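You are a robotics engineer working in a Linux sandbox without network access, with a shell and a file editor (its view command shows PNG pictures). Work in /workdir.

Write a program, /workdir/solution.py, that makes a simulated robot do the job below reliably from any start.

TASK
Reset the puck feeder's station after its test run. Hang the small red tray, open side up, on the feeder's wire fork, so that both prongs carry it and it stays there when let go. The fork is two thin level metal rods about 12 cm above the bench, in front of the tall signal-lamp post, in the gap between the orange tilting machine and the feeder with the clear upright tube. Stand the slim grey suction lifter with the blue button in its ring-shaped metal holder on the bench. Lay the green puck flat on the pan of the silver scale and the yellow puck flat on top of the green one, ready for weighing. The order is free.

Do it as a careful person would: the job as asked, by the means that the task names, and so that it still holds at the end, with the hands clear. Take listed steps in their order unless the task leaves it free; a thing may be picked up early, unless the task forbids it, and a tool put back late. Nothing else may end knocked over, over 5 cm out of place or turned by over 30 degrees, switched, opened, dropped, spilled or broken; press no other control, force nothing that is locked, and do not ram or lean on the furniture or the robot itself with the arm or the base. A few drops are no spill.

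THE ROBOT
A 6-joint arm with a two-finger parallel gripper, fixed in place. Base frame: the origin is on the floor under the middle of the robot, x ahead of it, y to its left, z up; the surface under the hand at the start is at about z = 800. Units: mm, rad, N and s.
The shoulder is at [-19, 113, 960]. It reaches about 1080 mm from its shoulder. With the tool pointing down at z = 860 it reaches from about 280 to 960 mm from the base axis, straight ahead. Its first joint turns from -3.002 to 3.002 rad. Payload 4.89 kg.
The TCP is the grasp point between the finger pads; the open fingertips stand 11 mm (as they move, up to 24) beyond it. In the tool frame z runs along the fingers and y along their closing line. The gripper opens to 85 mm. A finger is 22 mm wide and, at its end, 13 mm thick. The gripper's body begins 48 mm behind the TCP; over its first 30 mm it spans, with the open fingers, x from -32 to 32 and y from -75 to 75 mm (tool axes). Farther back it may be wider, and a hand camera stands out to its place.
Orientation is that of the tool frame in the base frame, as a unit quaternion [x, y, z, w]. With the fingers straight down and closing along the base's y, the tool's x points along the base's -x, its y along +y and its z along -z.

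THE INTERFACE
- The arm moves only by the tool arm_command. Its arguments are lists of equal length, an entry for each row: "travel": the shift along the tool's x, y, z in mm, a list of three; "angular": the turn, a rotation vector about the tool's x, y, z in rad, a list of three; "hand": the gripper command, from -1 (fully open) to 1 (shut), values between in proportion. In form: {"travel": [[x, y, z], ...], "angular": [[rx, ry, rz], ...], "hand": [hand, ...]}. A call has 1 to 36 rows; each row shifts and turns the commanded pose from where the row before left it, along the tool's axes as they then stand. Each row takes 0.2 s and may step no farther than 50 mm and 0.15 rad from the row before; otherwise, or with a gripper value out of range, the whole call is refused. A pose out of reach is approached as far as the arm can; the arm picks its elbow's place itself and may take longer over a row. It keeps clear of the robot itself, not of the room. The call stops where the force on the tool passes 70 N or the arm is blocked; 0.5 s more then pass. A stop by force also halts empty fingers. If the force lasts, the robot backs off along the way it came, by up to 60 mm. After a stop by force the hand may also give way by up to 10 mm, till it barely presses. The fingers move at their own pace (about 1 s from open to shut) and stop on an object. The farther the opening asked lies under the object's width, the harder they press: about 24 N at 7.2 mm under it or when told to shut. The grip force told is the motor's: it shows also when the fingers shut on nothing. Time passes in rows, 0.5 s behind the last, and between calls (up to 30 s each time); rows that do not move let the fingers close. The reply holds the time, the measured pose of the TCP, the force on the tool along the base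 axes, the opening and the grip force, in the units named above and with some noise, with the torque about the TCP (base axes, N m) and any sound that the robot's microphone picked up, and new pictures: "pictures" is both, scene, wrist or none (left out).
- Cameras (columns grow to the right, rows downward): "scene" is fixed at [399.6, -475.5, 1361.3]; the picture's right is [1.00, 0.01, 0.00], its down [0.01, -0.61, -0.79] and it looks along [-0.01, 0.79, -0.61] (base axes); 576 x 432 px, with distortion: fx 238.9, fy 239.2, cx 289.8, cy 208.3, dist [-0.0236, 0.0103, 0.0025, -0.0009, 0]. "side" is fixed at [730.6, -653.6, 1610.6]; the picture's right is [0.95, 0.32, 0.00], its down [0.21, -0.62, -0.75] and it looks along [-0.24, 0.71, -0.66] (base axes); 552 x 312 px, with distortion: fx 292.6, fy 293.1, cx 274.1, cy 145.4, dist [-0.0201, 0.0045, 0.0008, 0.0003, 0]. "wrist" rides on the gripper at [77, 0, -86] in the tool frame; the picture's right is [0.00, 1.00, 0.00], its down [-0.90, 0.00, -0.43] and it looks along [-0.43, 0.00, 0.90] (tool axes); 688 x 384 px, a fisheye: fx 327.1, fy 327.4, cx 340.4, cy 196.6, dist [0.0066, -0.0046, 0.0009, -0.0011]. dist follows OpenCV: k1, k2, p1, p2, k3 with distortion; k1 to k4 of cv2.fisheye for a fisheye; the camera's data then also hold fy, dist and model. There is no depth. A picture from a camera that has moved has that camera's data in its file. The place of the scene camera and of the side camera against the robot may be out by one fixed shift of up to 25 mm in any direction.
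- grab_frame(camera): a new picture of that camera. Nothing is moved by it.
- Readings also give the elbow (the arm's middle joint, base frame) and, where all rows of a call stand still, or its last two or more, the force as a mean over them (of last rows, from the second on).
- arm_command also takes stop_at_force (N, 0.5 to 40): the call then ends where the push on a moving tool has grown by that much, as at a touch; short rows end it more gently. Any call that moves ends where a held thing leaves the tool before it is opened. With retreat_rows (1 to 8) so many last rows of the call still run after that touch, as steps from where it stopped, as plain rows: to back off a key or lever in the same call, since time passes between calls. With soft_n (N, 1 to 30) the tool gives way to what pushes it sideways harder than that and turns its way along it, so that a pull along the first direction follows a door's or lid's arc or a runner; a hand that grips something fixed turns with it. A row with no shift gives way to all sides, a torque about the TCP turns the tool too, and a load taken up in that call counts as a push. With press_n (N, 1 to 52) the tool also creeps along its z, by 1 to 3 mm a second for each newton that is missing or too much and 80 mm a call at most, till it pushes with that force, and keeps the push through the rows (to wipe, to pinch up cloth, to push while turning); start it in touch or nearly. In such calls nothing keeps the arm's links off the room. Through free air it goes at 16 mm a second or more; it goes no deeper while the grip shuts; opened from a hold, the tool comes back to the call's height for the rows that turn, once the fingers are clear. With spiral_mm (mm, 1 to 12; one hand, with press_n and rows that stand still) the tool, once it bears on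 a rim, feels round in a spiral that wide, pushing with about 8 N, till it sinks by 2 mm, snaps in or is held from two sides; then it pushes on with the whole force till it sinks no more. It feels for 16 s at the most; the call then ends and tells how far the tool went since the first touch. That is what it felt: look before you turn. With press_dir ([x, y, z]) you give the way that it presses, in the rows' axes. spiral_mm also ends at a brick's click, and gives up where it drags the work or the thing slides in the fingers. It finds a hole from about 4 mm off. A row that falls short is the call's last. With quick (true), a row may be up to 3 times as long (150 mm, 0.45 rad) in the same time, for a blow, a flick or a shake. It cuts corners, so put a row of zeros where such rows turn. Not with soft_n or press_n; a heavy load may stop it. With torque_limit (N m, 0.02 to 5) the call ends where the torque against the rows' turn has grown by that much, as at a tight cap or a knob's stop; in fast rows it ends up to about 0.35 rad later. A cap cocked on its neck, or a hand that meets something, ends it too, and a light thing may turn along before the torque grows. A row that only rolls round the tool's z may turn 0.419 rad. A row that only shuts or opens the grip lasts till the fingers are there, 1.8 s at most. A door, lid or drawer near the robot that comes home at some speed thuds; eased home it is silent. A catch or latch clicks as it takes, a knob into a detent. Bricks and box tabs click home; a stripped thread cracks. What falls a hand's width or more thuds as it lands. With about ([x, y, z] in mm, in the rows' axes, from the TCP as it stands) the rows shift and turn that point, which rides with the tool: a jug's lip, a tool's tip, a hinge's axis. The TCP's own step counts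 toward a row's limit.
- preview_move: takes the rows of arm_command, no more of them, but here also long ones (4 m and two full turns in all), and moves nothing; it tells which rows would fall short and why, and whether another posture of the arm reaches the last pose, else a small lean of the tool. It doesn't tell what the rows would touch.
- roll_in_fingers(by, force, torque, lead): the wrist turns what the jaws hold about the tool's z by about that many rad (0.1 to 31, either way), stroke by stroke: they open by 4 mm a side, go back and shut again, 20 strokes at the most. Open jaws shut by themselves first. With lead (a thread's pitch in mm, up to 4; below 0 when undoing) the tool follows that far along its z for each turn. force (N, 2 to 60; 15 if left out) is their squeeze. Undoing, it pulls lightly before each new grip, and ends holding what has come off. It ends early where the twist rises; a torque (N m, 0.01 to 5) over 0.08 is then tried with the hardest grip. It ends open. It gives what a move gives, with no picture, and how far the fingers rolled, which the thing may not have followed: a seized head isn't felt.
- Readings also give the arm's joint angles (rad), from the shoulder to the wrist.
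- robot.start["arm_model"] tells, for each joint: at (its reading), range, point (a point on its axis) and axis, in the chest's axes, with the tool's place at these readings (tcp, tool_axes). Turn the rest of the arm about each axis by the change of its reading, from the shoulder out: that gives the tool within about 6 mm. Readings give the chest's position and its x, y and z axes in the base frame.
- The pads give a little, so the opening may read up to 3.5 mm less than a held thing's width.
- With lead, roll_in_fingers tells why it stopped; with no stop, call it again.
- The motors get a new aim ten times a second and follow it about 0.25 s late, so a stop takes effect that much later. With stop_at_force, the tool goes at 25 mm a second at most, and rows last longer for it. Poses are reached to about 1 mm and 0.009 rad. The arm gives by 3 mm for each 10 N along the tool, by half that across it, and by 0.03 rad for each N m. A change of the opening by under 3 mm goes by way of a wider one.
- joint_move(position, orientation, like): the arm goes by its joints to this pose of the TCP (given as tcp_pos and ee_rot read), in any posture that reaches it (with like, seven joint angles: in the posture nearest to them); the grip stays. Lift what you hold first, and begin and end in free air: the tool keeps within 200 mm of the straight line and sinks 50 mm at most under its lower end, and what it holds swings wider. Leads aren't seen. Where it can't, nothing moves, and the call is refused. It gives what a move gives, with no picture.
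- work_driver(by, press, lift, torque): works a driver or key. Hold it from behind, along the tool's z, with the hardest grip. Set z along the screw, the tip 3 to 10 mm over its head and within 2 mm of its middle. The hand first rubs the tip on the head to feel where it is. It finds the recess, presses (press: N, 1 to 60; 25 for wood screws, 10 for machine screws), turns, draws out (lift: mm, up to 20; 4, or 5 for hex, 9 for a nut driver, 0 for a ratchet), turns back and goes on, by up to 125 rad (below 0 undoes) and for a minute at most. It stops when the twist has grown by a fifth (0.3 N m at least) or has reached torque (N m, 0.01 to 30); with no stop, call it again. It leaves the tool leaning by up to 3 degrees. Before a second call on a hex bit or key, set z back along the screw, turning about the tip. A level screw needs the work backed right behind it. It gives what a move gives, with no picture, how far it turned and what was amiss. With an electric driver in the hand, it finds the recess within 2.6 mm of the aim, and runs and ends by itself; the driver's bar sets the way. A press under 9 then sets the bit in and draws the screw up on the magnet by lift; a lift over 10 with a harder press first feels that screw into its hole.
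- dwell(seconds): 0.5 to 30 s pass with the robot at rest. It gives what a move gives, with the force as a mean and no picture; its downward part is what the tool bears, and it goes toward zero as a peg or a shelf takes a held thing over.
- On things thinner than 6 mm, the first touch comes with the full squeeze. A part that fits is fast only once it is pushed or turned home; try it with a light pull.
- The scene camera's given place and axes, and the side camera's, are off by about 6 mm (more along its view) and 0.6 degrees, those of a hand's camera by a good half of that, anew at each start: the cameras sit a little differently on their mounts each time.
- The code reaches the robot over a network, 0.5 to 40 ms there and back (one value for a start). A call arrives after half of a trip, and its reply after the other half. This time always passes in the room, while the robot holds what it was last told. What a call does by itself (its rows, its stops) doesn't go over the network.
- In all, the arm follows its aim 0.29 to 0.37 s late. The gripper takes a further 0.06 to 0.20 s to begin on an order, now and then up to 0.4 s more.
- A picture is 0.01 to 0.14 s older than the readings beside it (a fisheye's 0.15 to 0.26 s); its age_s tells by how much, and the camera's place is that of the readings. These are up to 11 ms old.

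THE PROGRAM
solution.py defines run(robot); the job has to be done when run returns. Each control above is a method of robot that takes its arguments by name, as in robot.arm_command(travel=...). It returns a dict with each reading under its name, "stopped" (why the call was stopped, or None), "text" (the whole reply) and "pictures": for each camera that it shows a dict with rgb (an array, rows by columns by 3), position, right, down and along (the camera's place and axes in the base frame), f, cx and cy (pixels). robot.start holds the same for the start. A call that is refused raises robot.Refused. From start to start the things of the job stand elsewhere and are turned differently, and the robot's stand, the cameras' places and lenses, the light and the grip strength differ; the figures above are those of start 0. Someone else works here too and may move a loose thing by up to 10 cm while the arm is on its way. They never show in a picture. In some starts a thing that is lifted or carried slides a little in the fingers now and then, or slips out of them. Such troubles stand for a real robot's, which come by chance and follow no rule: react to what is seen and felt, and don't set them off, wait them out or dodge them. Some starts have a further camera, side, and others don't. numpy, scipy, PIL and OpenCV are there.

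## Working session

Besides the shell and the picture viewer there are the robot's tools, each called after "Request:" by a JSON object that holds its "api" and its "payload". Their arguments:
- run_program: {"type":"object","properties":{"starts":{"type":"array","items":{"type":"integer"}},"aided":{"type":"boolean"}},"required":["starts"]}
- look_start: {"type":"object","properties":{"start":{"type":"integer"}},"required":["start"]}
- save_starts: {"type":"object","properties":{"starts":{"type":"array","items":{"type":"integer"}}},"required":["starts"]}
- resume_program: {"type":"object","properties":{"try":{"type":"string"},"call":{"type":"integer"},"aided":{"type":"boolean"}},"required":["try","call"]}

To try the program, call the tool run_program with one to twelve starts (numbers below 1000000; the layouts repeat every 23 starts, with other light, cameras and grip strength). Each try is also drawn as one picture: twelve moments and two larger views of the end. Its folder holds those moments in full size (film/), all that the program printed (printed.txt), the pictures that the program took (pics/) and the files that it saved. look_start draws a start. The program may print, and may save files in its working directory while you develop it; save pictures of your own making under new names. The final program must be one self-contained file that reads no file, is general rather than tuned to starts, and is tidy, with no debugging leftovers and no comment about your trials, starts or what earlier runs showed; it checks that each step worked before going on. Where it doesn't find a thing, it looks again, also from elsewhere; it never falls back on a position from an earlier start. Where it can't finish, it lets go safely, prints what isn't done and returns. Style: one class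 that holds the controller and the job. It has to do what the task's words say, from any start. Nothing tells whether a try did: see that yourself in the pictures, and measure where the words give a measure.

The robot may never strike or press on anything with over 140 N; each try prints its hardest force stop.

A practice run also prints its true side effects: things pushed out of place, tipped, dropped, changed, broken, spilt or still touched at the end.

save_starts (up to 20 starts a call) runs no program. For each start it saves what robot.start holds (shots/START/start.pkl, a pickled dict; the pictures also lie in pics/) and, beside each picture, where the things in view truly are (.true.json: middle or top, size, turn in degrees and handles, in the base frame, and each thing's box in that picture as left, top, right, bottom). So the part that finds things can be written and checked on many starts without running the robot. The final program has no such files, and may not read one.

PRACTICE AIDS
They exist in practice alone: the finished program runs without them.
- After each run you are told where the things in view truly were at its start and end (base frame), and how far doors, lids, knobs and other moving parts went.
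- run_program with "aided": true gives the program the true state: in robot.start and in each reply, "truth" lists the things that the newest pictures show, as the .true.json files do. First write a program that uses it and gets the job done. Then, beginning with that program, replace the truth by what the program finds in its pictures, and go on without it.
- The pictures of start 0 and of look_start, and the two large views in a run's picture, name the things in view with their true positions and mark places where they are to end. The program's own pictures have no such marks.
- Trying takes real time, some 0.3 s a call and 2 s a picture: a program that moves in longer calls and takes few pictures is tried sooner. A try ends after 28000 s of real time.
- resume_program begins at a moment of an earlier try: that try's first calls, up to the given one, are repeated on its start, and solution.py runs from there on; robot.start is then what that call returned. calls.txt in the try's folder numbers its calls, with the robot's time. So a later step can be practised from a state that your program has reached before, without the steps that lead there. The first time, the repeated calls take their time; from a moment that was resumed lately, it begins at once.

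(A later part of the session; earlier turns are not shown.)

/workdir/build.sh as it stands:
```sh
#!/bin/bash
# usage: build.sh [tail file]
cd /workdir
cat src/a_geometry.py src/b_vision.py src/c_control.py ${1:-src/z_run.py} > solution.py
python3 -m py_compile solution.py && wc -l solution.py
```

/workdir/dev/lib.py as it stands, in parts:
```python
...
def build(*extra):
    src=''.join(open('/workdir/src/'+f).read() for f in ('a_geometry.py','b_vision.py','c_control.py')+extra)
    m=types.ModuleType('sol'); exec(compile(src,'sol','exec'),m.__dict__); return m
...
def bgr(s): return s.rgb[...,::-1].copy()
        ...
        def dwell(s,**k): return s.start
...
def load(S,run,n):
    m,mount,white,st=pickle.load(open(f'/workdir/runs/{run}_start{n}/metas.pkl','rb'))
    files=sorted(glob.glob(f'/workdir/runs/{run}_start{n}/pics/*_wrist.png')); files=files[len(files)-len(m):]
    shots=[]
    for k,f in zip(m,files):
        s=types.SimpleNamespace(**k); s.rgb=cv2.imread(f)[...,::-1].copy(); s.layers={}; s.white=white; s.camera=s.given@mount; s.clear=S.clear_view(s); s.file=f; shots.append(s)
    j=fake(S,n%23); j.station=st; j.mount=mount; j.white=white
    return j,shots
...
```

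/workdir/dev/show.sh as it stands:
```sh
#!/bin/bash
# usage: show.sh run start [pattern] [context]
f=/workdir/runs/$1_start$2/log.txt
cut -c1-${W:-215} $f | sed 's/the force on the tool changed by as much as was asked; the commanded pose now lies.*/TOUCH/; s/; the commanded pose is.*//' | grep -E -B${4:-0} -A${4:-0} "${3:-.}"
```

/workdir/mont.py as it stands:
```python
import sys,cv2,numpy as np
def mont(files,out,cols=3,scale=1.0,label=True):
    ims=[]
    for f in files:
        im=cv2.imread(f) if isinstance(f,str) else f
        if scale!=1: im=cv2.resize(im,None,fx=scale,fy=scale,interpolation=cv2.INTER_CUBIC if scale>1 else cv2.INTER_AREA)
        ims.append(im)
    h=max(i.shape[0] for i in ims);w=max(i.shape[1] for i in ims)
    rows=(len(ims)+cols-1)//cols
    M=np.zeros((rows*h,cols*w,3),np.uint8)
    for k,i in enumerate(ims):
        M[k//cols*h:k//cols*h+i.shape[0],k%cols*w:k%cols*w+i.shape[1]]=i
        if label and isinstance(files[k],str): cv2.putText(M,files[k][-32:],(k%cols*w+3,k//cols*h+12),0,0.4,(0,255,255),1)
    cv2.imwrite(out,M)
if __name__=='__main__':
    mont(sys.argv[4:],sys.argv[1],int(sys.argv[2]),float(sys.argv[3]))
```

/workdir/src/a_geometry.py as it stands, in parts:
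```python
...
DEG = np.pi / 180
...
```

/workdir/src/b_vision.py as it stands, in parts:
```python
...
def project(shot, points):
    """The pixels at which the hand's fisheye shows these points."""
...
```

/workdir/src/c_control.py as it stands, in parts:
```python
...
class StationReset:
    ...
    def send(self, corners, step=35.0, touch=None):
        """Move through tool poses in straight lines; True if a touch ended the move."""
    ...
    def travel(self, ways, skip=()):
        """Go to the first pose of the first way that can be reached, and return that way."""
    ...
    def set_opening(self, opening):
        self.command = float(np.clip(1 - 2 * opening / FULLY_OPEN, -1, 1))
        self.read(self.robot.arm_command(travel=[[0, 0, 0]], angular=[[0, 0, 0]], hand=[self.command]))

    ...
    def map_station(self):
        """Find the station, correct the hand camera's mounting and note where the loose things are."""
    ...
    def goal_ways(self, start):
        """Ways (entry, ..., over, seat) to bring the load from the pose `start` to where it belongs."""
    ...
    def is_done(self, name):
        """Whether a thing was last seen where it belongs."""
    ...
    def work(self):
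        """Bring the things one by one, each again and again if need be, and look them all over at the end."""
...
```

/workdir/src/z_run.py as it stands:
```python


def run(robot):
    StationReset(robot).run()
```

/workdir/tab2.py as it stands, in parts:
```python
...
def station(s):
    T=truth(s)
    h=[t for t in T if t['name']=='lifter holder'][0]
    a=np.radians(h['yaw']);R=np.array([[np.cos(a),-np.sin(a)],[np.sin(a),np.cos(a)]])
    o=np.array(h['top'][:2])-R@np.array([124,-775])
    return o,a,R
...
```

View /tmp/m.png

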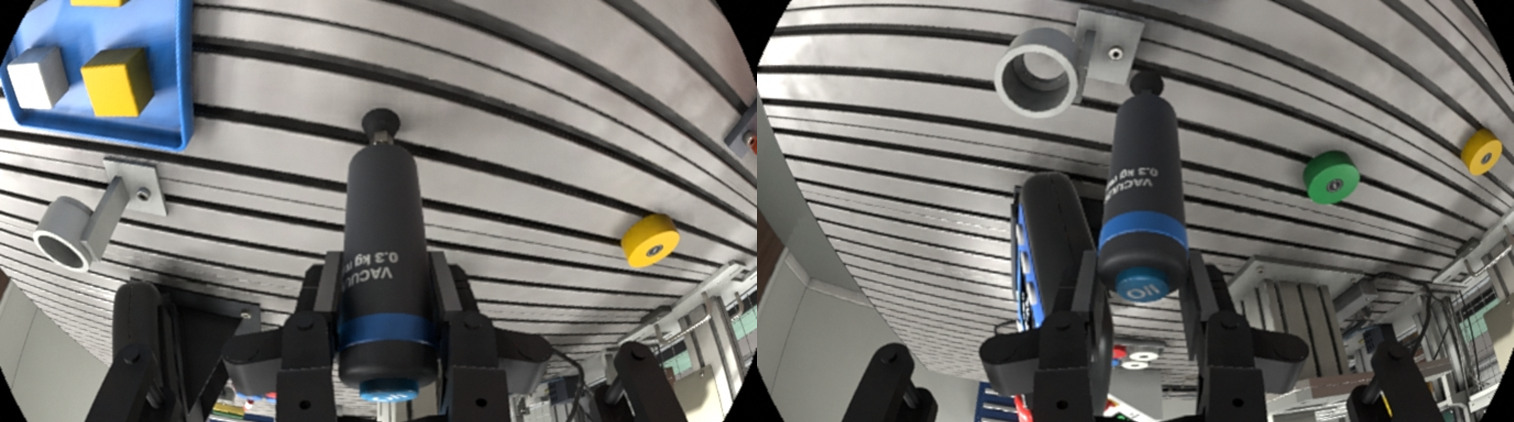

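```bash
cd /workdir && cat > dev/t_lie.py <<'EOF'


def main(j):
    global JOB
    JOB=('lifter',)
    rng=np.random.default_rng(int(abs(j.robot.start['joint angles'][0]*1e4+j.robot.start['tcp_pos'][0]*10+np.asarray(j.robot.start['pictures']['wrist']['rgb']).sum())))
    j.map_station(); deliver=j.deliver
    def bad():
        j.deliver=deliver
        j.travel(j.goal_ways(j.pose))
        p=j.pose.copy(); p[4]+=rng.choice([-1,1])*rng.uniform(12,25)*DEG; p[:3]+=j.station[:3,1]*rng.uniform(20,80); j.send([p])
        j.set_opening(70); j.robot.dwell(seconds=2); j.set_opening(0)
    j.deliver=bad
    j.work(); print('lifter done',j.is_done('lifter'))
EOF
cat dev/log.py dev/t_lie.py > /tmp/tail.py; ./build.sh /tmp/tail.py
```

```text
1446 solution.py
```

Request:
{"api": "run_program", "payload": {"starts": [1,4,7,9,12,15], "aided": true}}

```text
start 1: the program ran to its end; ended at 530 s after 357 calls; force stops 0; side effects: lifter was dropped, not set down; picture: runs/017_start1/film.png
truly, at the start (base frame, mm): catch tray middle [393.0, 383.0, 817.0], turned 167.0 degrees; tray fork under the feeder outlet top [75.0, 789.0, 925.0], turned 45.0 degrees; suction lifter middle [639.0, 488.0, 864.0], turned -55.0 degrees; lifter holder top [711.0, 329.0, 842.0], turned 45.0 degrees; puck middle [545.0, 681.0, 810.0], turned -155.0 degrees; bench scale pan top [406.0, 82.0, 818.0], turned 45.0 degrees; puck middle [443.0, 709.0, 810.0], turned 155.0 degrees; bench scale tare button middle [518.0, 47.0, 819.0], slid to -0.0 (shut 0.0, open 2.0); square block middle [579.0, 156.0, 814.0], turned 50.0 degrees; square block middle [535.0, 200.0, 814.0], turned 56.0 degrees; bench scale middle [419.0, 69.0, 809.0], turned 45.0 degrees; square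 block middle [622.0, 199.0, 814.0], turned 37.0 degrees; square block middle [578.0, 243.0, 814.0], turned 42.0 degrees
truly, at the end (base frame, mm): catch tray middle [393.0, 383.0, 817.0], turned 167.0 degrees; tray fork under the feeder outlet top [75.0, 789.0, 925.0], turned 45.0 degrees; suction lifter middle [583.0, 359.0, 816.0], turned -26.0 degrees; lifter holder top [711.0, 329.0, 842.0], turned 45.0 degrees; puck middle [545.0, 681.0, 810.0], turned -155.0 degrees; bench scale pan top [406.0, 82.0, 818.0], turned 45.0 degrees; puck middle [443.0, 709.0, 810.0], turned 155.0 degrees; box middle [669.0, 697.0, 996.0], turned 46.0 degrees; box middle [699.0, 728.0, 996.0], turned 45.0 degrees; box middle [500.0, 815.0, 1016.0], turned 46.0 degrees; square block middle [620.0, 285.0, 814.0], turned 51.0 degrees; mode switch middle [863.0, 518.0, 973.0], turned to 35.0 degrees (shut -35.0, open 35.0); box middle [500.0, 818.0, 996.0], turned 46.0 degrees; pocket tray middle [625.0, 798.0, 1009.0], turned 46.0 degrees; box middle [729.0, 759.0, 996.0], turned 46.0 degrees; square block middle [578.0, 243.0, 814.0], turned 42.0 degrees
truly, parts that move: bench scale tare button slides from 0 (shut) to 2 (open) mm: -0 at the start, -0 to -0 on the way, -0 at the end; orange cradle turns from -45 (shut) to 45 (open) degrees: 41 at the start, 41 to 41 on the way, 41 at the end; lifter button slides from 0 (shut) to 2 (open) mm: -0 at the start, -0 to -0 on the way, -0 at the end; mode switch turns from -35 (shut) to 35 (open) degrees: 35 at the start, 35 to 35 on the way, 35 at the end; pendant feed key slides from 0 (shut) to 2 (open) mm: -0 at the start, -0 to -0 on the way, -0 at the end; scan key slides from 0 (shut) to 2 (open) mm: -0 at the start, -0 to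 -0 on the way, -0 at the end; clear key slides from 0 (shut) to 2 (open) mm: -0 at the start, -0 to -0 on the way, -0 at the end; stop button cap turns from 0 (shut) to 50 (open) degrees: -0 at the start, -0 to -0 on the way, -0 at the end
trouble: the lifter slipped out of the fingers
trouble: the lifter was not found
trouble: the lifter was not found
trouble: the lifter was not found
trouble: the lifter was not found
lifter done False

start 4: the program ran to its end; ended at 398 s after 262 calls; force stops 0; side effects: none; picture: runs/017_start4/film.png
truly, at the start (base frame, mm): catch tray middle [334.0, -263.0, 817.0], turned 41.0 degrees; tray fork under the feeder outlet top [860.0, -75.0, 925.0], turned -45.0 degrees; suction lifter middle [552.0, -493.0, 864.0], turned -96.0 degrees; lifter holder top [400.0, -710.0, 842.0], turned -45.0 degrees; puck middle [600.0, -647.0, 810.0], turned 75.0 degrees; bench scale pan top [156.0, -402.0, 818.0], turned -45.0 degrees; puck middle [764.0, -447.0, 810.0], turned -162.0 degrees; orange cradle middle [667.0, -74.0, 1057.0], turned to 41.0 degrees (shut -45.0, open 45.0)
truly, at the end (base frame, mm): catch tray middle [334.0, -263.0, 817.0], turned 41.0 degrees; tray fork under the feeder outlet top [860.0, -75.0, 925.0], turned -45.0 degrees; suction lifter middle [386.0, -609.0, 828.0], turned -123.0 degrees; lifter holder top [400.0, -710.0, 842.0], turned -45.0 degrees; puck middle [600.0, -647.0, 810.0], turned 75.0 degrees; bench scale pan top [156.0, -402.0, 818.0], turned -45.0 degrees; puck middle [764.0, -447.0, 810.0], turned -162.0 degrees; box middle [768.0, -668.0, 996.0], turned -44.0 degrees; box middle [799.0, -698.0, 996.0], turned -44.0 degrees; pendant feed key middle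 [506.0, -795.0, 917.0], slid to -0.0 (shut 0.0, open 2.0); box middle [886.0, -500.0, 1016.0], turned -44.0 degrees; lifter button middle [332.0, -572.0, 819.0], slid to -0.0 (shut 0.0, open 2.0); scan key middle [500.0, -801.0, 892.0], slid to -0.0 (shut 0.0, open 2.0); box middle [889.0, -500.0, 996.0], turned -44.0 degrees; mode switch middle [589.0, -863.0, 973.0], turned to 35.0 degrees (shut -35.0, open 35.0); pocket tray middle [869.0, -625.0, 1009.0], turned -44.0 degrees
truly, parts that move: orange cradle turns from -45 (shut) to 45 (open) degrees: 41 at the start, 41 to 41 on the way, 41 at the end; lifter button slides from 0 (shut) to 2 (open) mm: -0 at the start, -0 to -0 on the way, -0 at the end; pendant feed key slides from 0 (shut) to 2 (open) mm: -0 at the start, -0 to -0 on the way, -0 at the end; scan key slides from 0 (shut) to 2 (open) mm: -0 at the start, -0 to -0 on the way, -0 at the end; mode switch turns from -35 (shut) to 35 (open) degrees: 35 at the start, 35 to 35 on the way, 35 at the end; clear key slides from 0 (shut) to 2 (open) mm: -0 at the start, -0 to -0 on the way, -0 at the end; bench scale tare button slides from 0 (shut) to 2 (open) mm: -0 at the start, -0 to -0 on the way, -0 at the end; pusher slides from 0 (shut) to 78 (open) mm: 0 at the start, 0 to 0 on the way, 0 at the end
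trouble: the lifter slipped out of the fingers
trouble: the lifter was not found
trouble: the lifter was not found
trouble: the lifter was not found
lifter done False

start 7: the program ran to its end; ended at 4734 s after 3090 calls; force stops 0; side effects: none; picture: runs/017_start7/film.png
truly, at the start (base frame, mm): catch tray middle [363.0, -269.0, 817.0], turned 23.0 degrees; tray fork under the feeder outlet top [860.0, -146.0, 925.0], turned -45.0 degrees; suction lifter middle [643.0, -705.0, 864.0], turned 32.0 degrees; lifter holder top [400.0, -781.0, 842.0], turned -45.0 degrees; puck middle [570.0, -611.0, 810.0], turned 115.0 degrees; bench scale pan top [168.0, -411.0, 818.0], turned -45.0 degrees; puck middle [780.0, -515.0, 810.0], turned -79.0 degrees; bench scale middle [155.0, -424.0, 809.0], turned -45.0 degrees; square block middle [286.0, -540.0, 814.0], turned -34.0 degrees; orange cradle middle [667.0, -145.0, 1057.0], turned to 41.0 degrees (shut -45.0, open 45.0)
truly, at the end (base frame, mm): catch tray middle [363.0, -269.0, 817.0], turned 23.0 degrees; tray fork under the feeder outlet top [860.0, -146.0, 925.0], turned -45.0 degrees; suction lifter middle [473.0, -645.0, 816.0], turned 23.0 degrees; lifter holder top [400.0, -781.0, 842.0], turned -45.0 degrees; puck middle [570.0, -611.0, 810.0], turned 115.0 degrees; bench scale pan top [168.0, -411.0, 818.0], turned -45.0 degrees; puck middle [780.0, -515.0, 810.0], turned -79.0 degrees; box middle [768.0, -739.0, 996.0], turned -44.0 degrees; square block middle [371.0, -625.0, 814.0], turned -39.0 degrees; pendant feed key middle [506.0, -866.0, 917.0], slid to -0.0 (shut 0.0, open 2.0); square block middle [328.0, -583.0, 814.0], turned -48.0 degrees; box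 middle [799.0, -769.0, 996.0], turned -45.0 degrees; square block middle [327.0, -669.0, 814.0], turned -43.0 degrees; scan key middle [500.0, -872.0, 892.0], slid to -0.0 (shut 0.0, open 2.0); block tray middle [307.0, -604.0, 808.0], turned -46.0 degrees; square block middle [286.0, -540.0, 814.0], turned -34.0 degrees
truly, parts that move: orange cradle turns from -45 (shut) to 45 (open) degrees: 41 at the start, 41 to 41 on the way, 41 at the end; lifter button slides from 0 (shut) to 2 (open) mm: -0 at the start, -0 to -0 on the way, -0 at the end; pendant feed key slides from 0 (shut) to 2 (open) mm: -0 at the start, -0 to -0 on the way, -0 at the end; scan key slides from 0 (shut) to 2 (open) mm: -0 at the start, -0 to -0 on the way, -0 at the end; clear key slides from 0 (shut) to 2 (open) mm: -0 at the start, -0 to -0 on the way, -0 at the end; mode switch turns from -35 (shut) to 35 (open) degrees: 35 at the start, 35 to 35 on the way, 35 at the end; bench scale tare button slides from 0 (shut) to 2 (open) mm: -0 at the start, -0 to -0 on the way, -0 at the end; stop button cap turns from 0 (shut) to 50 (open) degrees: -0 at the start, -0 to -0 on the way, -0 at the end
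trouble: the lifter slipped out of the fingers
trouble: the lifter didn't stay in view
trouble: the fingers missed the lifter
trouble: the lifter didn't stay in view
trouble: the lifter didn't stay in view
trouble: the lifter was not found
trouble: the lifter didn't stay in view
trouble: the lifter didn't stay in view
trouble: the lifter didn't stay in view
trouble: the fingers missed the lifter
trouble: the lifter was not found
trouble: the lifter didn't stay in view
trouble: the lifter didn't stay in view
trouble: the lifter didn't stay in view
trouble: the lifter was not found
lifter done False

start 9: the program ran to its end; ended at 415 s after 262 calls; force stops 0; side effects: none; picture: runs/017_start9/film.png
truly, at the start (base frame, mm): catch tray middle [674.0, 164.0, 817.0], turned -30.0 degrees; tray fork under the feeder outlet top [661.0, 555.0, 925.0], turned 0.0 degrees; suction lifter middle [892.0, -69.0, 864.0], turned -136.0 degrees; lifter holder top [785.0, -220.0, 842.0], turned 0.0 degrees; puck middle [792.0, 202.0, 810.0], turned 120.0 degrees; bench scale pan top [395.0, -88.0, 818.0], turned 0.0 degrees; puck middle [788.0, 307.0, 810.0], turned 7.0 degrees; bench scale tare button middle [450.0, -192.0, 819.0], slid to -0.0 (shut 0.0, open 2.0); square block middle [570.0, -158.0, 814.0], turned 5.0 degrees; square block middle [630.0, -158.0, 814.0], turned -8.0 degrees; square block middle [570.0, -96.0, 814.0], turned 11.0 degrees; bench scale middle [395.0, -106.0, 809.0], turned 0.0 degrees; block tray middle [630.0, -126.0, 808.0], turned -1.0 degrees; square block middle [630.0, -96.0, 814.0], turned -3.0 degrees; square block middle [690.0, -158.0, 814.0], turned 2.0 degrees
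truly, at the end (base frame, mm): catch tray middle [674.0, 164.0, 817.0], turned -30.0 degrees; tray fork under the feeder outlet top [661.0, 555.0, 925.0], turned 0.0 degrees; suction lifter middle [711.0, -176.0, 829.0], turned 80.0 degrees; lifter holder top [785.0, -220.0, 842.0], turned 0.0 degrees; puck middle [792.0, 202.0, 810.0], turned 120.0 degrees; bench scale pan top [395.0, -88.0, 818.0], turned 0.0 degrees; puck middle [788.0, 307.0, 810.0], turned 7.0 degrees; box middle [1016.0, 70.0, 996.0], turned 1.0 degrees; square block middle [690.0, -96.0, 814.0], turned 6.0 degrees; box middle [1059.0, 71.0, 996.0], turned 0.0 degrees; square block middle [630.0, -96.0, 814.0], turned -3.0 degrees; square block middle [685.0, -143.0, 814.0], turned 9.0 degrees; box middle [980.0, 273.0, 1016.0], turned 1.0 degrees; block tray middle [630.0, -126.0, 808.0], turned -1.0 degrees; square block middle [570.0, -96.0, 814.0], turned 11.0 degrees; square block middle [628.0, -157.0, 814.0], turned -11.0 degrees
truly, parts that move: bench scale tare button slides from 0 (shut) to 2 (open) mm: -0 at the start, -0 to -0 on the way, -0 at the end; orange cradle turns from -45 (shut) to 45 (open) degrees: 41 at the start, 41 to 41 on the way, 41 at the end; lifter button slides from 0 (shut) to 2 (open) mm: -0 at the start, -0 to -0 on the way, -0 at the end; mode switch turns from -35 (shut) to 35 (open) degrees: 35 at the start, 35 to 35 on the way, 35 at the end; pendant feed key slides from 0 (shut) to 2 (open) mm: -0 at the start, -0 to -0 on the way, -0 at the end; scan key slides from 0 (shut) to 2 (open) mm: -0 at the start, -0 to -0 on the way, -0 at the end; clear key slides from 0 (shut) to 2 (open) mm: -0 at the start, -0 to -0 on the way, -0 at the end; red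 stop button slides from 0 (shut) to 6 (open) mm: -0 at the start, -0 to -0 on the way, -0 at the end
trouble: the lifter slipped out of the fingers
trouble: the lifter was not found
trouble: the lifter was not found
trouble: the lifter was not found
lifter done False

start 12: the program ran to its end; ended at 1202 s after 730 calls; force stops 0; side effects: none; picture: runs/017_start12/film.png
truly, at the start (base frame, mm): catch tray middle [302.0, 585.0, 817.0], turned 95.0 degrees; tray fork under the feeder outlet top [4.0, 860.0, 925.0], turned 45.0 degrees; suction lifter middle [474.0, 478.0, 864.0], turned -63.0 degrees; lifter holder top [640.0, 400.0, 842.0], turned 45.0 degrees; puck middle [432.0, 528.0, 810.0], turned -150.0 degrees; bench scale pan top [359.0, 129.0, 818.0], turned 45.0 degrees; puck middle [598.0, 562.0, 810.0], turned 4.0 degrees; lifter button middle [474.0, 478.0, 931.0], slid to -0.0 (shut 0.0, open 2.0); orange cradle middle [3.0, 667.0, 1057.0], turned to 41.0 degrees (shut -45.0, open 45.0)
truly, at the end (base frame, mm): catch tray middle [302.0, 585.0, 817.0], turned 95.0 degrees; tray fork under the feeder outlet top [4.0, 860.0, 925.0], turned 45.0 degrees; suction lifter middle [640.0, 399.0, 872.0], turned 13.0 degrees; lifter holder top [640.0, 400.0, 842.0], turned 45.0 degrees; puck middle [432.0, 528.0, 810.0], turned -150.0 degrees; bench scale pan top [359.0, 129.0, 818.0], turned 45.0 degrees; puck middle [598.0, 562.0, 810.0], turned 4.0 degrees; lifter button middle [640.0, 399.0, 939.0], slid to -0.0 (shut 0.0, open 2.0); pendant feed key middle [725.0, 506.0, 917.0], slid to -0.0 (shut 0.0, open 2.0); scan key middle [731.0, 500.0, 892.0], slid to -0.0 (shut 0.0, open 2.0); square block middle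 [617.0, 288.0, 814.0], turned 47.0 degrees; square block middle [573.0, 332.0, 814.0], turned 51.0 degrees; clear key middle [737.0, 494.0, 868.0], slid to -0.0 (shut 0.0, open 2.0); square block middle [574.0, 246.0, 814.0], turned 37.0 degrees; square block middle [530.0, 290.0, 814.0], turned 42.0 degrees; block tray middle [552.0, 269.0, 808.0], turned 44.0 degrees
truly, parts that move: lifter button slides from 0 (shut) to 2 (open) mm: -0 at the start, -0 to -0 on the way, -0 at the end; orange cradle turns from -45 (shut) to 45 (open) degrees: 41 at the start, 41 to 41 on the way, 41 at the end; pendant feed key slides from 0 (shut) to 2 (open) mm: -0 at the start, -0 to -0 on the way, -0 at the end; scan key slides from 0 (shut) to 2 (open) mm: -0 at the start, -0 to -0 on the way, -0 at the end; mode switch turns from -35 (shut) to 35 (open) degrees: 35 at the start, 35 to 35 on the way, 35 at the end; clear key slides from 0 (shut) to 2 (open) mm: -0 at the start, -0 to -0 on the way, -0 at the end; bench scale tare button slides from 0 (shut) to 2 (open) mm: -0 at the start, -0 to -0 on the way, -0 at the end
trouble: the lifter slipped out of the fingers
trouble: the lifter didn't stay in view
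trouble: the lifter didn't stay in view
trouble: the lifter didn't stay in view
lifter done True

start 15: the program ran to its end; ended at 412 s after 264 calls; force stops 0; side effects: none; picture: runs/017_start15/film.png
truly, at the start (base frame, mm): catch tray middle [605.0, 155.0, 817.0], turned 88.0 degrees; tray fork under the feeder outlet top [611.0, 655.0, 925.0], turned 0.0 degrees; suction lifter middle [827.0, 24.0, 864.0], turned -114.0 degrees; lifter holder top [735.0, -120.0, 842.0], turned 0.0 degrees; puck middle [848.0, 172.0, 810.0], turned 19.0 degrees; bench scale pan top [345.0, -62.0, 818.0], turned 0.0 degrees; puck middle [779.0, 259.0, 810.0], turned 124.0 degrees; square block middle [520.0, -132.0, 814.0], turned 5.0 degrees; square block middle [520.0, -70.0, 814.0], turned 11.0 degrees; bench scale tare button middle [400.0, -166.0, 819.0], slid to -0.0 (shut 0.0, open 2.0); square block middle [580.0, -132.0, 814.0], turned -8.0 degrees
truly, at the end (base frame, mm): catch tray middle [605.0, 155.0, 817.0], turned 88.0 degrees; tray fork under the feeder outlet top [611.0, 655.0, 925.0], turned 0.0 degrees; suction lifter middle [771.0, -51.0, 816.0], turned -118.0 degrees; lifter holder top [735.0, -120.0, 842.0], turned 0.0 degrees; puck middle [848.0, 172.0, 810.0], turned 19.0 degrees; bench scale pan top [345.0, -62.0, 818.0], turned 0.0 degrees; puck middle [779.0, 259.0, 810.0], turned 124.0 degrees; box middle [966.0, 170.0, 996.0], turned 1.0 degrees; box middle [1009.0, 171.0, 996.0], turned 0.0 degrees; pendant feed key middle [870.0, -105.0, 917.0], slid to -0.0 (shut 0.0, open 2.0); box middle [930.0, 373.0, 1016.0], turned 1.0 degrees; square block middle [640.0, -70.0, 814.0], turned 6.0 degrees;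 scan key middle [870.0, -113.0, 892.0], slid to -0.0 (shut 0.0, open 2.0); box middle [932.0, 375.0, 996.0], turned 1.0 degrees; mode switch middle [977.0, -94.0, 973.0], turned to 35.0 degrees (shut -35.0, open 35.0); square block middle [580.0, -70.0, 814.0], turned -3.0 degrees
truly, parts that move: bench scale tare button slides from 0 (shut) to 2 (open) mm: -0 at the start, -0 to -0 on the way, -0 at the end; orange cradle turns from -45 (shut) to 45 (open) degrees: 41 at the start, 41 to 41 on the way, 41 at the end; lifter button slides from 0 (shut) to 2 (open) mm: -0 at the start, -0 to -0 on the way, -0 at the end; pendant feed key slides from 0 (shut) to 2 (open) mm: -0 at the start, -0 to -0 on the way, -0 at the end; scan key slides from 0 (shut) to 2 (open) mm: -0 at the start, -0 to -0 on the way, -0 at the end; mode switch turns from -35 (shut) to 35 (open) degrees: 35 at the start, 35 to 35 on the way, 35 at the end; clear key slides from 0 (shut) to 2 (open) mm: -0 at the start, -0 to -0 on the way, -0 at the end; pusher slides from 0 (shut) to 78 (open) mm: 0 at the start, 0 to 0 on the way, 0 at the end
trouble: the lifter slipped out of the fingers
trouble: the lifter was not found
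trouble: the lifter was not found
trouble: the lifter was not found
lifter done False
```

```bash
cd /workdir
for n in 1 4 7 9 12 15; do W=175 dev/show.sh 017 $n 'note lifter' | grep -v '^--' | sed -n 3,6p; echo; done; python3 - <<'EOF'
import sys,re; sys.path.insert(0,'dev')
from lib import *
S=build(); ims=[]
for n in (1,4,7,9,12,15):
    j,sh=load(S,'017',n)
    for k in (13,14):
        t=[t for s in sh[k:k+3] for t in s.truth if t['name']=='suction lifter'][0]
        c=S.project(sh[k],np.array([t['centre']]))[0].round().astype(int)
        im=cv2.copyMakeBorder(bgr(sh[k]),300,300,300,300,0); ims.append(im[c[1]+200:c[1]+400,c[0]+200:c[0]+400])
    print(n,t,[ (b['centre'],b['axis']) for s in sh[13:30] for b in s.truth if b['name']=='lifter button'][:1])
mont(ims,'/tmp/m.png',4,1.9)
EOF
```

```text
  75   99.9 note lifter pics 13 - 14 shares [0.08, 0.14, 0.06, 0.08, 0.14, 0.22, 0.17, 0.18, 0.17, 0.2, 0.49, 0.5] at [584.  359.5 815.5] slant 90.0 ERR [ 1.   0.5 -0.5] true 
  80  112.4 note lifter pics 15 - 15 shares [0.09, 0.08, 0.11, 0.12, 0.18, 0.13] NOT FOUND
  89  121.8 note lifter pics 16 - 17 shares [0.13, 0.24, 0.05, 0.15, 0.14, 0.17, 0.13, 0.12, 0.09, 0.14, 0.14, 0.17] NOT FOUND
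 118  162.0 note lifter pics 18 - 24 shares [0.15, 0.2, 0.11, 0.2, 0.14, 0.18, 0.09, 0.12, 0.14, 0.16, 0.13, 0.14] NOT FOUND

  73   92.8 note lifter pics 13 - 14 shares [0.11, 0.15, 0.13, 0.18, 0.13, 0.15, 0.22, 0.17, 0.14, 0.15, 0.19, 0.19] NOT FOUND
 102  131.9 note lifter pics 15 - 21 shares [0.11, 0.15, 0.11, 0.18, 0.12, 0.2, 0.13, 0.18, 0.11, 0.12, 0.14, 0.19] NOT FOUND
 135  180.1 note lifter pics 22 - 29 shares [0.12, 0.23, 0.12, 0.17, 0.16, 0.21, 0.19, 0.28, 0.17, 0.22, 0.31, 0.52] NOT FOUND
 165  230.6 note lifter pics 30 - 36 shares [0.12, 0.18, 0.13, 0.18, 0.11, 0.18, 0.13, 0.17, 0.12, 0.13, 0.17, 0.18] NOT FOUND

  76   97.8 note lifter pics 13 - 14 shares [0.11, 0.2, 0.19, 0.17, 0.17, 0.17, 0.54, 0.52, 0.2, 0.22, 0.2, 0.18] at [ 497.1 -742.   815.5] slant 90.0 ERR [ 0.1 -1.  -0.5] tru
  81  109.8 note lifter pics 15 - 15 shares [0.09, 0.13, 0.07, 0.16, 0.23, 0.14] NOT FOUND
  90  119.3 note lifter pics 16 - 17 shares [0.18, 0.2, 0.07, 0.08, 0.08, 0.06, 0.22, 0.51, 0.19, 0.2, 0.24, 0.52] at [ 497.1 -742.   816. ] slant 91.3 ERR [ 0.1 -1.  -0. ] tr
  95  131.1 note lifter pics 18 - 18 shares [0.12, 0.07, 0.1, 0.16, 0.22, 0.14] NOT FOUND

  73  103.0 note lifter pics 13 - 14 shares [0.15, 0.18, 0.14, 0.16, 0.15, 0.18, 0.2, 0.25, 0.15, 0.16, 0.17, 0.19] NOT FOUND
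 102  141.4 note lifter pics 15 - 21 shares [0.14, 0.21, 0.15, 0.18, 0.1, 0.19, 0.16, 0.2, 0.23, 0.25, 0.14, 0.21] NOT FOUND
 135  189.2 note lifter pics 22 - 29 shares [0.13, 0.21, 0.13, 0.2, 0.08, 0.19, 0.16, 0.21, 0.17, 0.2, 0.15, 0.17] NOT FOUND
 165  241.7 note lifter pics 30 - 36 shares [0.12, 0.22, 0.13, 0.19, 0.1, 0.2, 0.16, 0.22, 0.25, 0.23, 0.14, 0.2] NOT FOUND

  80   98.3 note lifter pics 13 - 14 shares [0.11, 0.21, 0.13, 0.26, 0.12, 0.22, 0.32, 0.62, 0.2, 0.26, 0.11, 0.31] at [530.6 422.7 815.8] slant 90.9 ERR [ 0.6  0.7 -0.2] true
  85  112.4 note lifter pics 15 - 15 shares [0.17, 0.15, 0.09, 0.22, 0.2, 0.23] NOT FOUND
  94  122.1 note lifter pics 16 - 17 shares [0.18, 0.25, 0.13, 0.18, 0.12, 0.19, 0.18, 0.22, 0.18, 0.18, 0.11, 0.15] NOT FOUND
 123  164.0 note lifter pics 18 - 24 shares [0.11, 0.19, 0.11, 0.18, 0.18, 0.16, 0.13, 0.21, 0.44, 0.55, 0.1, 0.12] at [530.3 422.  815.5] slant 89.5 ERR [ 0.3 -0.  -0.5] true

  75   95.0 note lifter pics 13 - 14 shares [0.14, 0.2, 0.15, 0.17, 0.16, 0.2, 0.16, 0.16, 0.18, 0.2, 0.18, 0.15] NOT FOUND
 104  134.0 note lifter pics 15 - 21 shares [0.12, 0.2, 0.13, 0.17, 0.09, 0.22, 0.13, 0.15, 0.14, 0.17, 0.14, 0.16] NOT FOUND
 137  184.2 note lifter pics 22 - 29 shares [0.18, 0.24, 0.11, 0.15, 0.09, 0.16, 0.15, 0.13, 0.14, 0.19, 0.14, 0.21] NOT FOUND
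 167  236.9 note lifter pics 30 - 36 shares [0.1, 0.17, 0.11, 0.17, 0.09, 0.14, 0.12, 0.16, 0.14, 0.17, 0.13, 0.16] NOT FOUND

1 {'name': 'suction lifter', 'centre': [583.0, 359.0, 816.0], 'size': [31.0, 31.0, 129.0], 'yaw': -26.0, 'tilt': 90, 'foot_top_z': [794.0, 837.0]} [([554.0, 299.0, 816.0], [0.44, 0.9, 0.0])]
4 {'name': 'suction lifter', 'centre': [386.0, -609.0, 828.0], 'size': [31.0, 31.0, 129.0], 'yaw': -123.0, 'tilt': 98, 'foot_top_z': [801.0, 854.0]} [([332.0, -572.0, 819.0], [0.82, -0.56, 0.14])]
7 {'name': 'suction lifter', 'centre': [497.0, -741.0, 816.0], 'size': [31.0, 31.0, 129.0], 'yaw': 63.0, 'tilt': 90, 'foot_top_z': [794.0, 837.0]} [([557.0, -772.0, 816.0], [-0.89, 0.46, 0.0])]
9 {'name': 'suction lifter', 'centre': [711.0, -176.0, 829.0], 'size': [31.0, 31.0, 129.0], 'yaw': 80.0, 'tilt': 99, 'foot_top_z': [798.0, 861.0]} [([645.0, -175.0, 819.0], [0.99, -0.02, 0.15])]
12 {'name': 'suction lifter', 'centre': [530.0, 422.0, 816.0], 'size': [31.0, 31.0, 129.0], 'yaw': -27.0, 'tilt': 90, 'foot_top_z': [794.0, 837.0]} [([500.0, 363.0, 816.0], [0.45, 0.89, 0.0])]
15 {'name': 'suction lifter', 'centre': [771.0, -51.0, 816.0], 'size': [31.0, 31.0, 129.0], 'yaw': -118.0, 'tilt': 90, 'foot_top_z': [797.0, 834.0]} [([830.0, -83.0, 816.0], [-0.88, 0.47, 0.0])]
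```

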